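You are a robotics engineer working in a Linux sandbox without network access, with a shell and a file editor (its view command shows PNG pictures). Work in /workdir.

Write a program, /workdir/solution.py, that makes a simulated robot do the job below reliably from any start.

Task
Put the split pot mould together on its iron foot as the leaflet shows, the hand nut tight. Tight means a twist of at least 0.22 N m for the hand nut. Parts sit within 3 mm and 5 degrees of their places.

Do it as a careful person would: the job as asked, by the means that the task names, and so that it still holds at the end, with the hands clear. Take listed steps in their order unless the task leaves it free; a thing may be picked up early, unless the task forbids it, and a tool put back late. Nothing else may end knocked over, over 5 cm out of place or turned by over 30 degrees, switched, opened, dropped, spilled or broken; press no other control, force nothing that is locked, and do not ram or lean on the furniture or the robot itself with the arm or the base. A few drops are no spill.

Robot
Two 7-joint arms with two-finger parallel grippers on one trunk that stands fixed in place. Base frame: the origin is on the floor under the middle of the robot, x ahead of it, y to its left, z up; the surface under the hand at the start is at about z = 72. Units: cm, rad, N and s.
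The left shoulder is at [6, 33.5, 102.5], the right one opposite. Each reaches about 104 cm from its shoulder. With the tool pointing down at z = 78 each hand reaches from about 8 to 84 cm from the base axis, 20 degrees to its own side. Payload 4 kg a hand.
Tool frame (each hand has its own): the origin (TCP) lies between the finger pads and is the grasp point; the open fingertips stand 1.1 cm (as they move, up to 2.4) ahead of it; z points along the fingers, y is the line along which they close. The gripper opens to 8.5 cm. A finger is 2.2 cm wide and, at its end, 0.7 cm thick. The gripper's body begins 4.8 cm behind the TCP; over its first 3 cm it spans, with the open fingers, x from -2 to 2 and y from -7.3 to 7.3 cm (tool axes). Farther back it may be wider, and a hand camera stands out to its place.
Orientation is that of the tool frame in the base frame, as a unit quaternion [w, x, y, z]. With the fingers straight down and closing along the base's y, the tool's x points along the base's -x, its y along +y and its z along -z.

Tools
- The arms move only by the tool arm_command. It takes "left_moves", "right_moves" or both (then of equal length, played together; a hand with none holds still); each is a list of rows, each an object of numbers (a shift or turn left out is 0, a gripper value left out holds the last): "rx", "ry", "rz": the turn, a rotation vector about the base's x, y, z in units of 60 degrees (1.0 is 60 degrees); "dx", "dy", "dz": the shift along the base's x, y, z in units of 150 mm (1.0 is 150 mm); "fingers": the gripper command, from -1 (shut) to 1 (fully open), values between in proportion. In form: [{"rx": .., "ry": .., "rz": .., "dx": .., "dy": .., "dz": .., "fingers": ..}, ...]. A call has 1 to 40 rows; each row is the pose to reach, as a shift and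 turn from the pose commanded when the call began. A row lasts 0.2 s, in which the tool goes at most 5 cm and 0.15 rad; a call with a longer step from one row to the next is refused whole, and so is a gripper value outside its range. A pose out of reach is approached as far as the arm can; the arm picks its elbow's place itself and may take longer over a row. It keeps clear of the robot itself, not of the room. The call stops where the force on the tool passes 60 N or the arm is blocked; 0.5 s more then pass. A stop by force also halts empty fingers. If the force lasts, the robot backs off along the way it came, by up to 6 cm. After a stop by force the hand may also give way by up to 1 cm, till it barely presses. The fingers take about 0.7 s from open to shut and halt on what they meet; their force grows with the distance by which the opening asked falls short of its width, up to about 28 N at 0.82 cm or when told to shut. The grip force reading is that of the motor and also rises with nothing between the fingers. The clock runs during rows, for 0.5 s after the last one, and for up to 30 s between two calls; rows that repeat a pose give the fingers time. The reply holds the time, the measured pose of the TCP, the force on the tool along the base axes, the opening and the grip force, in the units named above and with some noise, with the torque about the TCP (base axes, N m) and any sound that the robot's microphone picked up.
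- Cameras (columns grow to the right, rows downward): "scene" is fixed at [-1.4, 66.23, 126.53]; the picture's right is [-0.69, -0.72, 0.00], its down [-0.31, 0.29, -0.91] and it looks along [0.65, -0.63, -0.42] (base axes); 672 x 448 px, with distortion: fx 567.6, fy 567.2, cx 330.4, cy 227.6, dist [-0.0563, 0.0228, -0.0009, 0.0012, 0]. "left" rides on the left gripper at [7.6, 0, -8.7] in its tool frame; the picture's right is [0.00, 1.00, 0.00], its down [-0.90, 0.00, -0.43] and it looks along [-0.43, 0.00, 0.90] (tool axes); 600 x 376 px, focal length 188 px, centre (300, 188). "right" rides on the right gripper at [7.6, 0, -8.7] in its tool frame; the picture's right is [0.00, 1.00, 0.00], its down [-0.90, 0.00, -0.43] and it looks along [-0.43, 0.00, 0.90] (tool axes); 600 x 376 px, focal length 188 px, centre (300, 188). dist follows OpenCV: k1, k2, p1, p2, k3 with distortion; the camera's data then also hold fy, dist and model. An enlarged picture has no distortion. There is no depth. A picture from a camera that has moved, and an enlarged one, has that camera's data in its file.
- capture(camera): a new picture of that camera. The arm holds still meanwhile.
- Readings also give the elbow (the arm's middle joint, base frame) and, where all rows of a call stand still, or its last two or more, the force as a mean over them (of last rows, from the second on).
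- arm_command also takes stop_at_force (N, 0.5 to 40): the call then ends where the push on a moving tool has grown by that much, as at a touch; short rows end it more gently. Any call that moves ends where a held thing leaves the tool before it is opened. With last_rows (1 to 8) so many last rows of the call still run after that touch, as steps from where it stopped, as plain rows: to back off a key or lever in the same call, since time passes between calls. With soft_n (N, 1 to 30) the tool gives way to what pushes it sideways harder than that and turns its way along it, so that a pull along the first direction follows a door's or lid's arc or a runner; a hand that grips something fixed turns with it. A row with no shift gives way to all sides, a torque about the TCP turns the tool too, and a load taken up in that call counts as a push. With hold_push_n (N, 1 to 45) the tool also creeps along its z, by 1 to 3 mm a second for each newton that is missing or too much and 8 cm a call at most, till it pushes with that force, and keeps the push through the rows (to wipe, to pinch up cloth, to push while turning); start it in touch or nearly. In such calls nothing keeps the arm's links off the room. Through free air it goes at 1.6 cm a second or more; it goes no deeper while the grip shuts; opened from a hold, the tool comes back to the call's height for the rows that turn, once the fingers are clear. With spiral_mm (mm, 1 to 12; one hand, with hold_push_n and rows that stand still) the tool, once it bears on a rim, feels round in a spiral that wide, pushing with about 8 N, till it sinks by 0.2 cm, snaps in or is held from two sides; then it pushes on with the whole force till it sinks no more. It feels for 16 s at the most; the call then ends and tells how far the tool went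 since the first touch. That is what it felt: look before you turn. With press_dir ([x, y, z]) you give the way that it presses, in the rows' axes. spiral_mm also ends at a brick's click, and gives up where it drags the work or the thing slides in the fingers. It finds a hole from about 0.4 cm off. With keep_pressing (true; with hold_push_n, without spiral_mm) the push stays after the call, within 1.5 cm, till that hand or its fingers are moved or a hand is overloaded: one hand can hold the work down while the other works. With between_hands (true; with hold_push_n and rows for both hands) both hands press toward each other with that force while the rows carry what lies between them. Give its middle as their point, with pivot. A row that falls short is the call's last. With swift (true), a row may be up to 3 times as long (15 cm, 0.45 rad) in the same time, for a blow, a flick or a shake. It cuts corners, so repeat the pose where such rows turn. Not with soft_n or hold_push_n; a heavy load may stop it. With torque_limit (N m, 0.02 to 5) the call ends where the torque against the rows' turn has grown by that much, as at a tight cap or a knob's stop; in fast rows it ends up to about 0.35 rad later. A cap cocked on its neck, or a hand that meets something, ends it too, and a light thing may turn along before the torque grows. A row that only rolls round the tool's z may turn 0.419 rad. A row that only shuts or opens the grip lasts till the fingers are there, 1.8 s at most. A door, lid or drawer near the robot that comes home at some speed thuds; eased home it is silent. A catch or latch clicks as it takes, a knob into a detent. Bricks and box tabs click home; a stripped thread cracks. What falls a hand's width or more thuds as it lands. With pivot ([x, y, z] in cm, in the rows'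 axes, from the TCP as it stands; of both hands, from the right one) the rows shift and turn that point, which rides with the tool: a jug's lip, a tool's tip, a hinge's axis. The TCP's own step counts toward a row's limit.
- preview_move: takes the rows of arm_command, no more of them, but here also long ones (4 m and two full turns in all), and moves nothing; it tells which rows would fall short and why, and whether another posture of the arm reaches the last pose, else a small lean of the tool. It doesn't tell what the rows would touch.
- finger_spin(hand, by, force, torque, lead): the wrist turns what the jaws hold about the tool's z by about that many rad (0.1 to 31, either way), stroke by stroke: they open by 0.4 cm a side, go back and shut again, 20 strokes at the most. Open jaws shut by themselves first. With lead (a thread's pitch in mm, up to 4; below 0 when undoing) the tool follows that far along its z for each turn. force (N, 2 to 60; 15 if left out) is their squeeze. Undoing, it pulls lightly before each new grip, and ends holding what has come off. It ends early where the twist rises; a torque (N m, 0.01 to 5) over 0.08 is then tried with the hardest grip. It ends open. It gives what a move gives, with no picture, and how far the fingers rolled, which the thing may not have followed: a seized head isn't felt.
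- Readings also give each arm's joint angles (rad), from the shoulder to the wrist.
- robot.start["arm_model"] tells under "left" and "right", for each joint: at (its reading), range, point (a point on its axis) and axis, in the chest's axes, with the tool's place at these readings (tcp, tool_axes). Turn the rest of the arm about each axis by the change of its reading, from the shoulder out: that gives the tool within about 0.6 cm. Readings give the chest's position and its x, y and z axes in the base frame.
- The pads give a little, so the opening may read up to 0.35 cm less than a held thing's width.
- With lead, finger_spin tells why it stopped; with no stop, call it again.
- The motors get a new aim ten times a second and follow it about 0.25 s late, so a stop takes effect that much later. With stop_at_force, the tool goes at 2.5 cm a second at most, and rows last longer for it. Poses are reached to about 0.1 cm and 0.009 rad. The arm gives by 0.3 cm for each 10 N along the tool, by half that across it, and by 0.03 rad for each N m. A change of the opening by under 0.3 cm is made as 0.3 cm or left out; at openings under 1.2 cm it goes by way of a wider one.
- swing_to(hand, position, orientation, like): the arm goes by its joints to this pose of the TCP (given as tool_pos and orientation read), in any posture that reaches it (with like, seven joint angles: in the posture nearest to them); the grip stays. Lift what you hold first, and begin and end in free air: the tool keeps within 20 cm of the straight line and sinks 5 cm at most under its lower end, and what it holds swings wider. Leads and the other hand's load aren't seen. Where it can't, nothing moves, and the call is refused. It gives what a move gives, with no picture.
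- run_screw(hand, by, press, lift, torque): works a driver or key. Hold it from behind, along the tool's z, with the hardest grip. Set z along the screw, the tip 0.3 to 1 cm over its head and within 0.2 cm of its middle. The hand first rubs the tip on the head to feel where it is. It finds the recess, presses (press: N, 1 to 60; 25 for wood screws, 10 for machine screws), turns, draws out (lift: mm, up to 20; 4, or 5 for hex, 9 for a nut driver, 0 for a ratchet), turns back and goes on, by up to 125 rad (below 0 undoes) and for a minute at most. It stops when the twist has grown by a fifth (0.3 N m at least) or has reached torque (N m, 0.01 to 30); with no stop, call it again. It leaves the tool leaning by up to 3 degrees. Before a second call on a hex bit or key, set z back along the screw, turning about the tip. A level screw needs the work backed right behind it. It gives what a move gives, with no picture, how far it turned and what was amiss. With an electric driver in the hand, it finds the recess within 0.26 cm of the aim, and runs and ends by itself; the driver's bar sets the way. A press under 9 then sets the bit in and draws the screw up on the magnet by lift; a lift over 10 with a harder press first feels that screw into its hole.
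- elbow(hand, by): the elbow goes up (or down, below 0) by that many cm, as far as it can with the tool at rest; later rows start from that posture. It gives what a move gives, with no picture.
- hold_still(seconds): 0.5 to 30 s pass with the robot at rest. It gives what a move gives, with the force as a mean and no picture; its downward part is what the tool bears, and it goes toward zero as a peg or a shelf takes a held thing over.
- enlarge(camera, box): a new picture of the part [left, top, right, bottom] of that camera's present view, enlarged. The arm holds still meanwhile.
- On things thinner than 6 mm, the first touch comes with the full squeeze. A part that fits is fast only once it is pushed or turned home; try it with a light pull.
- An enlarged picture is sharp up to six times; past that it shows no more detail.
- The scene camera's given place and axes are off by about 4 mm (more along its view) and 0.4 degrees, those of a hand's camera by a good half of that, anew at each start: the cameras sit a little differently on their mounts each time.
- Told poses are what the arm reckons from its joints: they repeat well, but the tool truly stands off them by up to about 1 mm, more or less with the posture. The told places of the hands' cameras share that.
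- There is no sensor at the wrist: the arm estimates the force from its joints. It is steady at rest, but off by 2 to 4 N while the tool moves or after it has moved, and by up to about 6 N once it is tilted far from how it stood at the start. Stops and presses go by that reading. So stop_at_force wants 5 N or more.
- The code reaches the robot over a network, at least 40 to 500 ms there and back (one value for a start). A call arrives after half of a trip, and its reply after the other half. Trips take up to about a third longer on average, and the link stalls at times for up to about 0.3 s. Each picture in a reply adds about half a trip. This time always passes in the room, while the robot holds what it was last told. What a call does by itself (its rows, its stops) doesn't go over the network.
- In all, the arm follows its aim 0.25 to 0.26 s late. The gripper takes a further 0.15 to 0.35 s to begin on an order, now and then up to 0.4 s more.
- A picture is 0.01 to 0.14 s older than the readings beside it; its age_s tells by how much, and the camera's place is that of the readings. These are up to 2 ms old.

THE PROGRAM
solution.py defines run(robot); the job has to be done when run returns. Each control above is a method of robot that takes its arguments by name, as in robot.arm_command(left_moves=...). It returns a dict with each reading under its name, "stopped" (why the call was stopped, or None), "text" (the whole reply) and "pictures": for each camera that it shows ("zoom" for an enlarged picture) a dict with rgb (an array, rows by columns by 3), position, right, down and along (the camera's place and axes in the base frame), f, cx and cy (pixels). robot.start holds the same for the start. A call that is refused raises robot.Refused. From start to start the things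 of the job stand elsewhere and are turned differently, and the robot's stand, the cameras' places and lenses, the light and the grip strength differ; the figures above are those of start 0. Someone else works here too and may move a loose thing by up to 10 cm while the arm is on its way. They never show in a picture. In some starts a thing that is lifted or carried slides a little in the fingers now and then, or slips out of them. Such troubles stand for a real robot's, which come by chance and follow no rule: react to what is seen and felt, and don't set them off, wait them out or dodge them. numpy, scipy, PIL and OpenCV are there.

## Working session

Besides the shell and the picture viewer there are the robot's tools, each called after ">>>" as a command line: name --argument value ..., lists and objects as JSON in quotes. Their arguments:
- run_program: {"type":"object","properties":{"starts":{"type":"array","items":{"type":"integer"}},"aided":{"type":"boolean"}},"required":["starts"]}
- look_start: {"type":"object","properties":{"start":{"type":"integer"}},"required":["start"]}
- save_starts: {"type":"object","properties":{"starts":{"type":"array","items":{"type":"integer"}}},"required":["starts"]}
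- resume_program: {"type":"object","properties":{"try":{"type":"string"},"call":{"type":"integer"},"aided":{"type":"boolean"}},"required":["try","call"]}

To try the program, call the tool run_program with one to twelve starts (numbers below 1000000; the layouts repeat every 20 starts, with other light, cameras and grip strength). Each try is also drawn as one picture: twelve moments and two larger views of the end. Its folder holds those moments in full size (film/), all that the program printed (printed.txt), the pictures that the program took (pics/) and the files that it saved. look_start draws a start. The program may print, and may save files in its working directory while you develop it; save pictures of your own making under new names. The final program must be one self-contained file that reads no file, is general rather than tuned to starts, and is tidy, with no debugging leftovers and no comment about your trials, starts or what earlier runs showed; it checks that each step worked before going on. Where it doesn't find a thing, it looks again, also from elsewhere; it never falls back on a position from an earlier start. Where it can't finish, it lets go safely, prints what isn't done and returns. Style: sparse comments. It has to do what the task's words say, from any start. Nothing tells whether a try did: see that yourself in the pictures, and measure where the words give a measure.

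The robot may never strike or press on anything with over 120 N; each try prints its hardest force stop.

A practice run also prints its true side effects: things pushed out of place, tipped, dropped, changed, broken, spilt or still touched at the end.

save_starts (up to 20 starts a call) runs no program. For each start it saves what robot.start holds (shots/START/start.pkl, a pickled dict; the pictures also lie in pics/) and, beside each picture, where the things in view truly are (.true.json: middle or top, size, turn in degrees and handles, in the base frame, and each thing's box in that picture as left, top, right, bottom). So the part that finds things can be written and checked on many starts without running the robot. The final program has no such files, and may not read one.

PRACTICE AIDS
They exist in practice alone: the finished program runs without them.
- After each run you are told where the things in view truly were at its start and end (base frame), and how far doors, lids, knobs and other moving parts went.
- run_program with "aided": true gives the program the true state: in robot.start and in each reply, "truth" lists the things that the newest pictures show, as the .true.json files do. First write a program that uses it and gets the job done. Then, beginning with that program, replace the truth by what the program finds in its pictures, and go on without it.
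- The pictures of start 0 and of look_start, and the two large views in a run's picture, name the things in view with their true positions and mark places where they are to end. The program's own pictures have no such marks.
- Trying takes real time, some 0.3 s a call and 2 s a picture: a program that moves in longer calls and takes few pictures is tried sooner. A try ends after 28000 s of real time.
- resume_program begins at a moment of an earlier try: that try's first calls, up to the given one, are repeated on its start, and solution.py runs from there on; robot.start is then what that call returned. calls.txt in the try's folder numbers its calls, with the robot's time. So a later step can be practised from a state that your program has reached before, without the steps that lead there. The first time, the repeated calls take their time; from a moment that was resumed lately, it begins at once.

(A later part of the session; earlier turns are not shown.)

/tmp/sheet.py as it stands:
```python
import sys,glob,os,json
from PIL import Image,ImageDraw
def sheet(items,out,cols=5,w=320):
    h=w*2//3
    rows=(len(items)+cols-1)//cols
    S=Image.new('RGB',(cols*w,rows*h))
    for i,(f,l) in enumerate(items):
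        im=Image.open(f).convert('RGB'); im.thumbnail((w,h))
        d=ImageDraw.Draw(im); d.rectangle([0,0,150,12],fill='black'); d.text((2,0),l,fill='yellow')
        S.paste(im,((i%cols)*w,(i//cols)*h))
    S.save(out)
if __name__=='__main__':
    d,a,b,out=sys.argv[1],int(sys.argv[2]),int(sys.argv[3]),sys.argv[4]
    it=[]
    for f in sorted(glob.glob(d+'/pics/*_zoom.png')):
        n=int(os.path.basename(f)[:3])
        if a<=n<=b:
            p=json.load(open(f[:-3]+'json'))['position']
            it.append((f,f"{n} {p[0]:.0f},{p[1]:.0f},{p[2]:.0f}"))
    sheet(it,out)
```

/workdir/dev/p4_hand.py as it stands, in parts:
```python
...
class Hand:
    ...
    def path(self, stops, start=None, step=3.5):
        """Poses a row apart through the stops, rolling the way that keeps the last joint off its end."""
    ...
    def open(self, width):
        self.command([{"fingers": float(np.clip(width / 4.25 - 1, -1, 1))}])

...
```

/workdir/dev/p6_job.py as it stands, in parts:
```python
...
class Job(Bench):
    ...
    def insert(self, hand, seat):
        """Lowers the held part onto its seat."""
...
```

View /tmp/ep1.png

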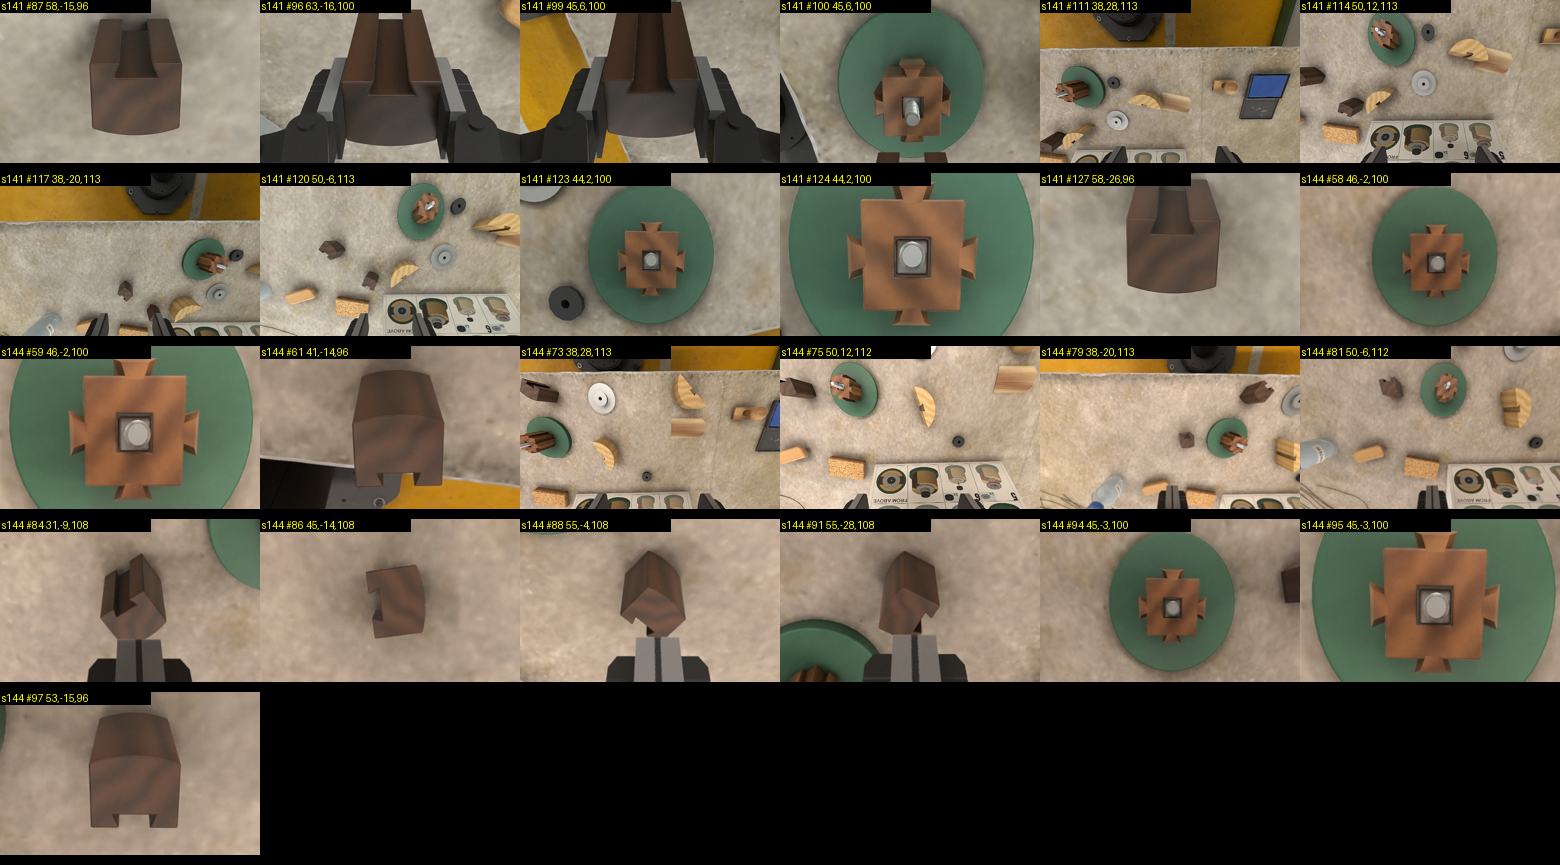

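View /tmp/ep2.png

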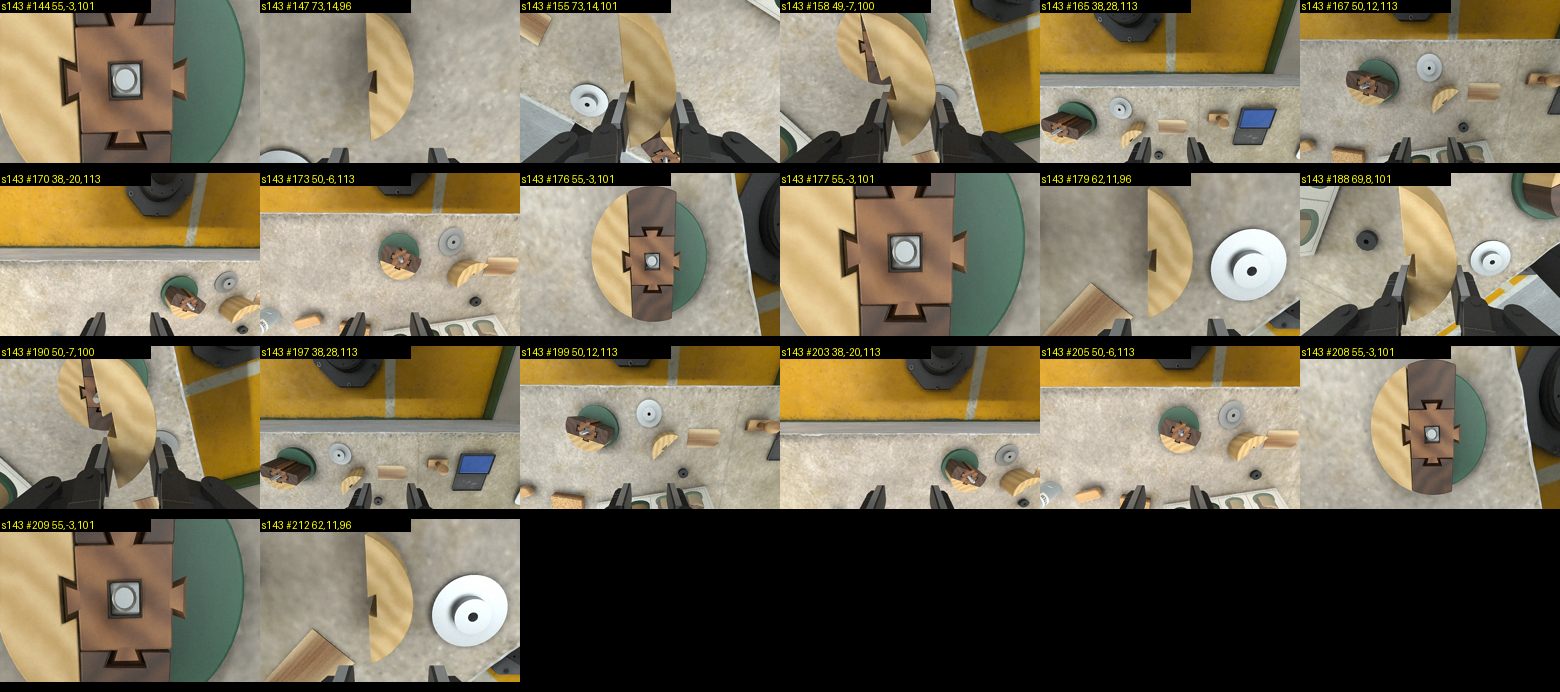

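View /tmp/ep3.png

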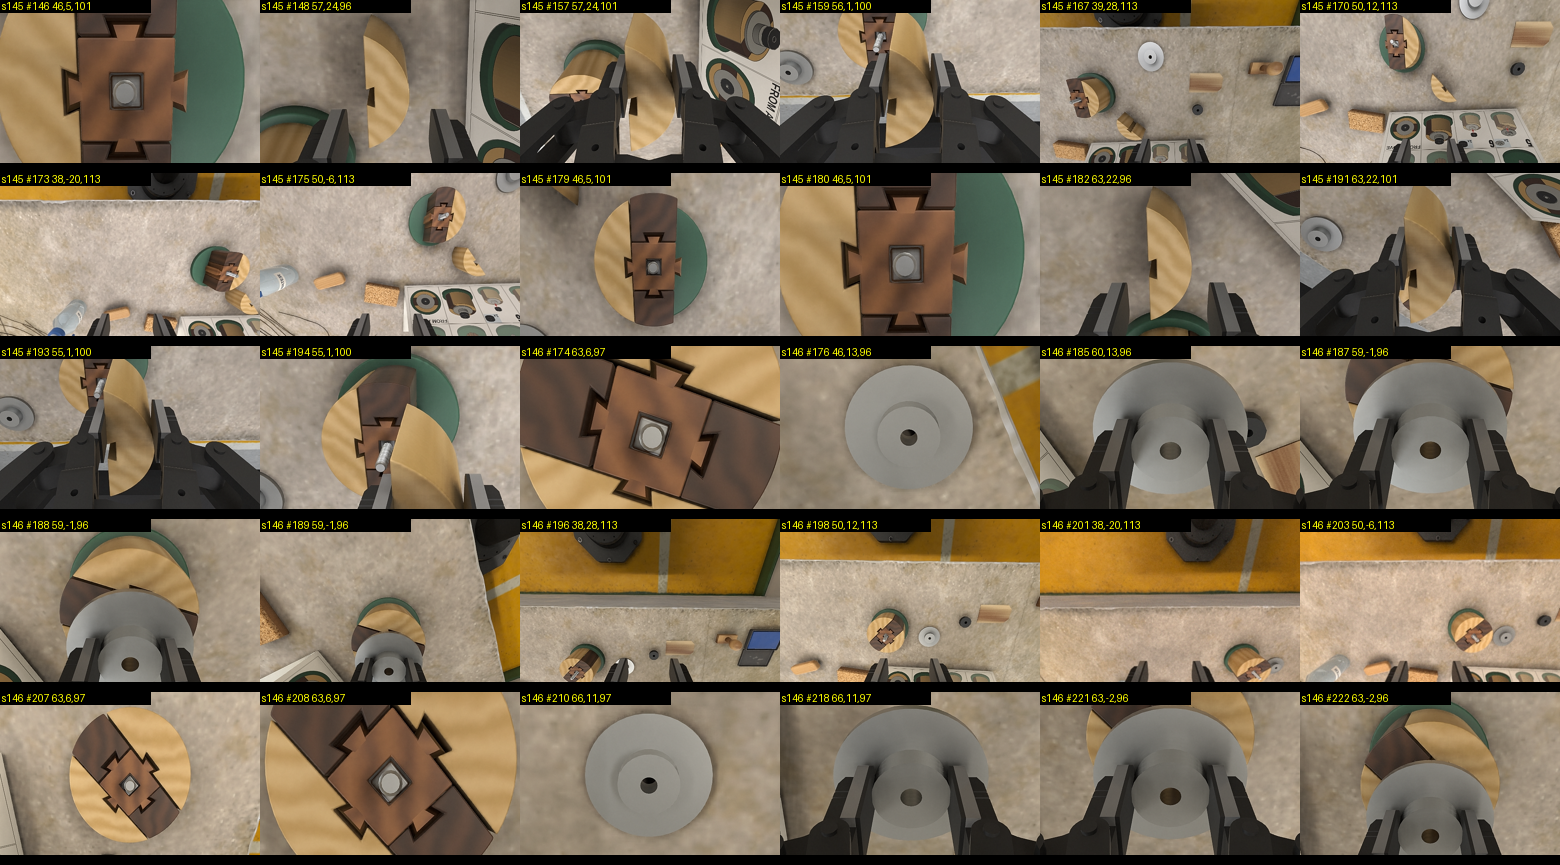

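```bash
cd /workdir/runs; for s in 135 136 140; do echo $s; ls 025_start$s/pics/*_zoom.png | sed 's/.*\/\([0-9]*\)_zoom.png/\1/' | tr '\n' ' '; echo; done
python3 - <<'E'
import sys,glob,os,json
sys.path.insert(0,'/tmp')
from sheet import sheet
def items(s,first_call,n):
    calls=[l.split() for l in open(f'025_start{s}/calls.txt')]
    zs=sorted(glob.glob(f'025_start{s}/pics/*_zoom.png'))
    en=[int(c[0]) for c in calls if c[3]=='enlarge']
    it=[]
    for f,c in zip(zs,en):
        if c>=first_call and len(it)<n:
            p=json.load(open(f[:-3]+'json'))['position']
            it.append((f,f"s{s} c{c} {p[0]:.0f},{p[1]:.0f},{p[2]:.0f}"))
    return it
sheet(items(135,143,12)+items(136,128,12)+items(140,161,12),'/tmp/ep4.png',cols=6,w=260)
E
```

```text
135
004 006 010 013 014 017 019 022 024 027 029 032 034 044 047 048 054 057 058 060 070 073 074 079 083 084 087 096 099 100 105 109 110 112 121 123 125 130 133 136 138 140 142 145 148 149 153 162 165 166 171 173 174 176 184 186 190 192 195 198 200 202 205 206 209 217 219 220 225 228 229 231 240 242 243 257 
136
004 006 010 013 014 018 021 023 026 028 031 034 036 047 049 050 057 060 061 063 073 075 076 081 083 084 087 096 098 099 104 106 107 110 119 121 122 127 130 131 134 143 145 146 151 153 154 156 164 166 170 172 176 178 180 182 186 187 189 198 200 201 205 207 208 211 219 221 222 235 
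140
004 006 010 013 014 017 019 022 024 027 029 032 034 045 047 048 054 057 058 060 070 073 074 079 083 085 088 090 092 095 097 098 101 110 112 113 118 120 121 124 133 135 136 141 145 146 148 157 159 160 165 168 169 172 180 182 183 188 190 191 193 201 203 207 209 212 214 217 219 221 222 224 233 235 236 238 250 
```

View /tmp/ep4.png

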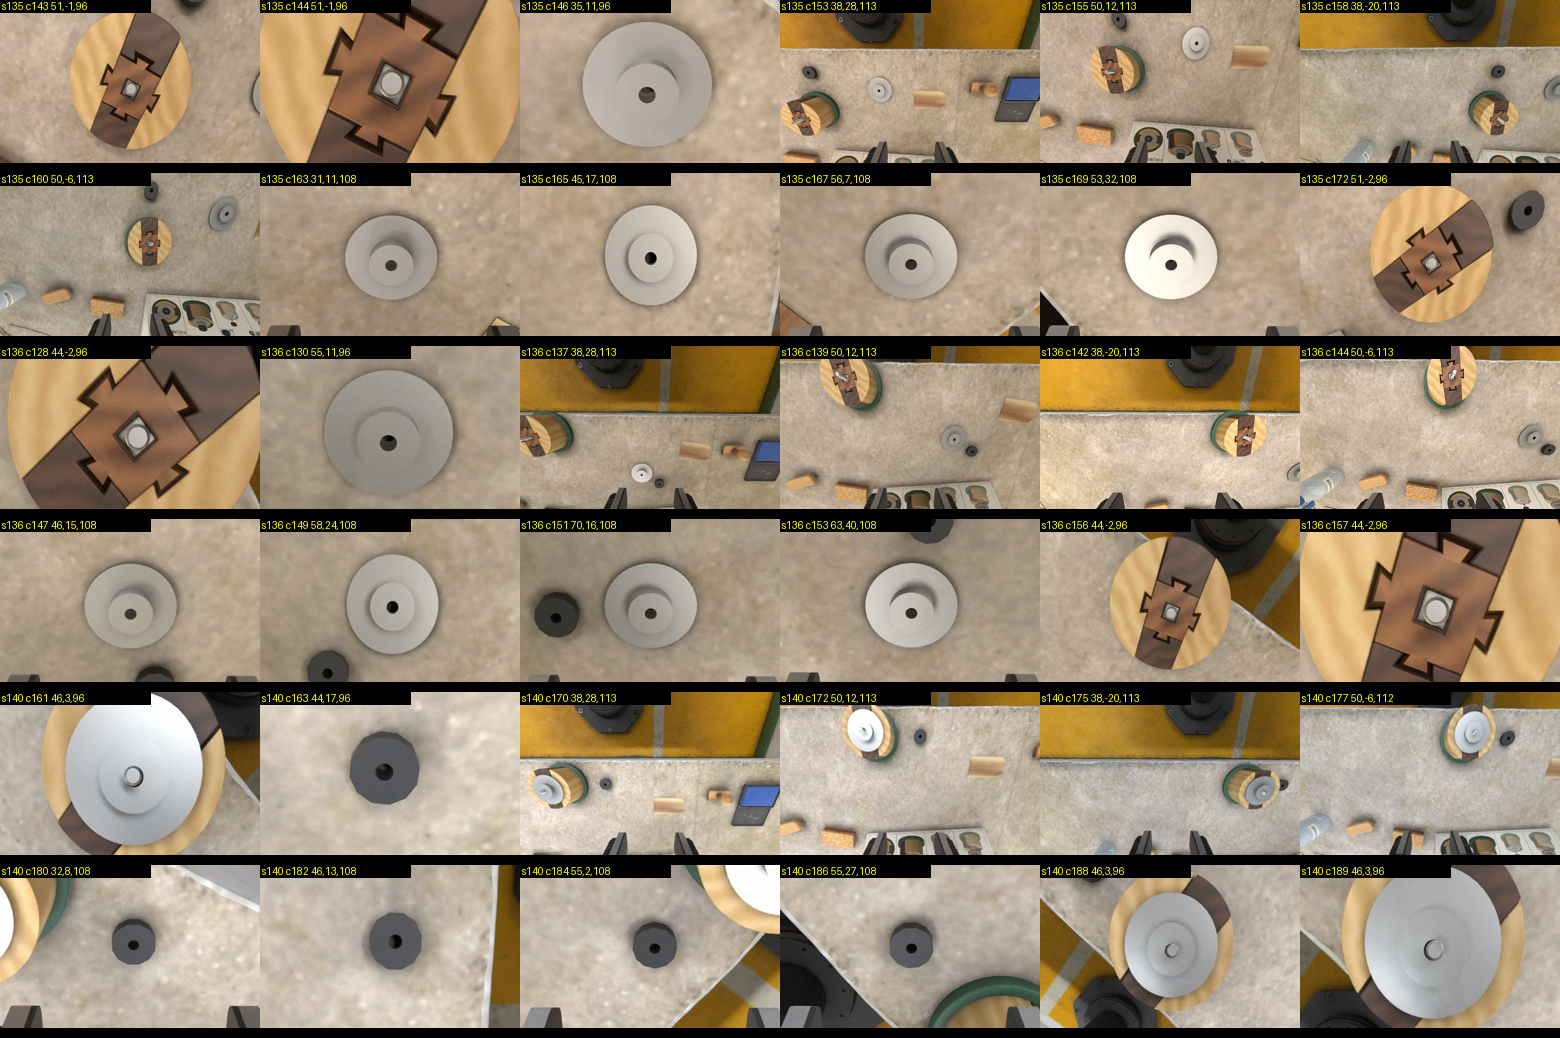

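```bash
cd /workdir; for x in "135 146" "136 130" "140 163" "144 55" "137 107"; do set -- $x; echo "start $1:" $(awk -v a=$2 '$1>=a && $1<=a+8 {printf "%s:%.1f ", substr($4,1,3), $2-p} {p=$2}' runs/025_start$1/calls.txt); done
for d in runs/025_start*; do cmp -s $d/solution.py solution.py && echo -n "same "; done; echo
grep -n "#" solution.py | grep -v "# ----" ; grep -n "print(" solution.py; grep -n "^import\|^from" solution.py; grep -n "FINAL_TWISTS\|RUN_DOWN_TWIST" solution.py
```

```text
start 135: enl:0.1 arm:1.3 arm:1.6 arm:1.6 arm:1.6 arm:2.0 arm:3.9 enl:0.1 arm:3.1
start 136: enl:0.1 arm:1.4 arm:1.6 arm:1.6 arm:1.7 arm:1.6 arm:4.6 enl:0.2 arm:3.1
start 140: enl:0.2 arm:1.3 arm:1.7 arm:2.0 arm:1.5 arm:1.7 arm:4.2 enl:0.2 arm:3.2
start 144: arm:1.0 arm:4.4 arm:3.8 enl:0.0 arm:3.0 enl:0.1 arm:4.0 arm:3.8 enl:0.1
start 137: enl:0.2 arm:3.6 enl:0.1 arm:4.2 enl:0.2 arm:3.0 enl:0.2 arm:4.2 enl:0.1
same same same same same same same same same same same same 
160:CORE_FLAT = np.arctan(0.6)  # The core also rests on a dovetail and the corner beside it, turned by this much.
162:BLOCKS = ("core", *CHEEKS)  # Their two ends are alike.
452:# Brightness, red over green and yellow over blue, against the bench's own: mean and spread.
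462:# Height, inner and outer radius of a ring that lies inside the part however it rests, and a radius outside it.
776:        # The camera is tied to the told TCP, so that pictures and moves share one frame.
801:INWARD = 14  # Parts are lifted this far behind the foremost one's place, clear of the bench's edge.
1078:# Roll, height, offset and tilt of the hand.
1080:INSPECTION_VIEWS = ((0.9, 27, -8, 0), (2.0, 27, 6, 0), (2.7, 27, -8, 0), (4.5, 27, -8, 0))  # Over the tallest clutter.
1245:        # The wide cheek's round back lets it twist between the fingers, and it then works its way out.
1383:        # A cheek comes down just outside its place and moves in along the dovetail's taper.
1387:            # The inner finger stops on the core, and the cheek slides the rest of the way.
1451:                # The wrist turns about its own axis, so the nut needs a new grip in the middle.
1496:                print("While leaving:", trouble)
1507:        print(f"Not fitted: {', '.join(NAMES[kind] for kind in ORDER[len(job.fitted):])} ({trouble}).")
1509:        print("The mould is together and the hand nut is tight.")
6:from contextlib import suppress
7:from functools import partial
8:from itertools import combinations_with_replacement, product
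10:import cv2
11:import numpy as np
12:from scipy.spatial import ConvexHull
13:from scipy.spatial.transform import Rotation
1085:RUN_DOWN_TWIST, FINAL_TWISTS = 0.15, (0.36, 0.36, 0.3)
1420:        if not any(spin(12.5, RUN_DOWN_TWIST) and sum(rolled) > least_roll for _ in range(5)):
1423:        if not any(spin(1.2, torque) for torque in FINAL_TWISTS):
```

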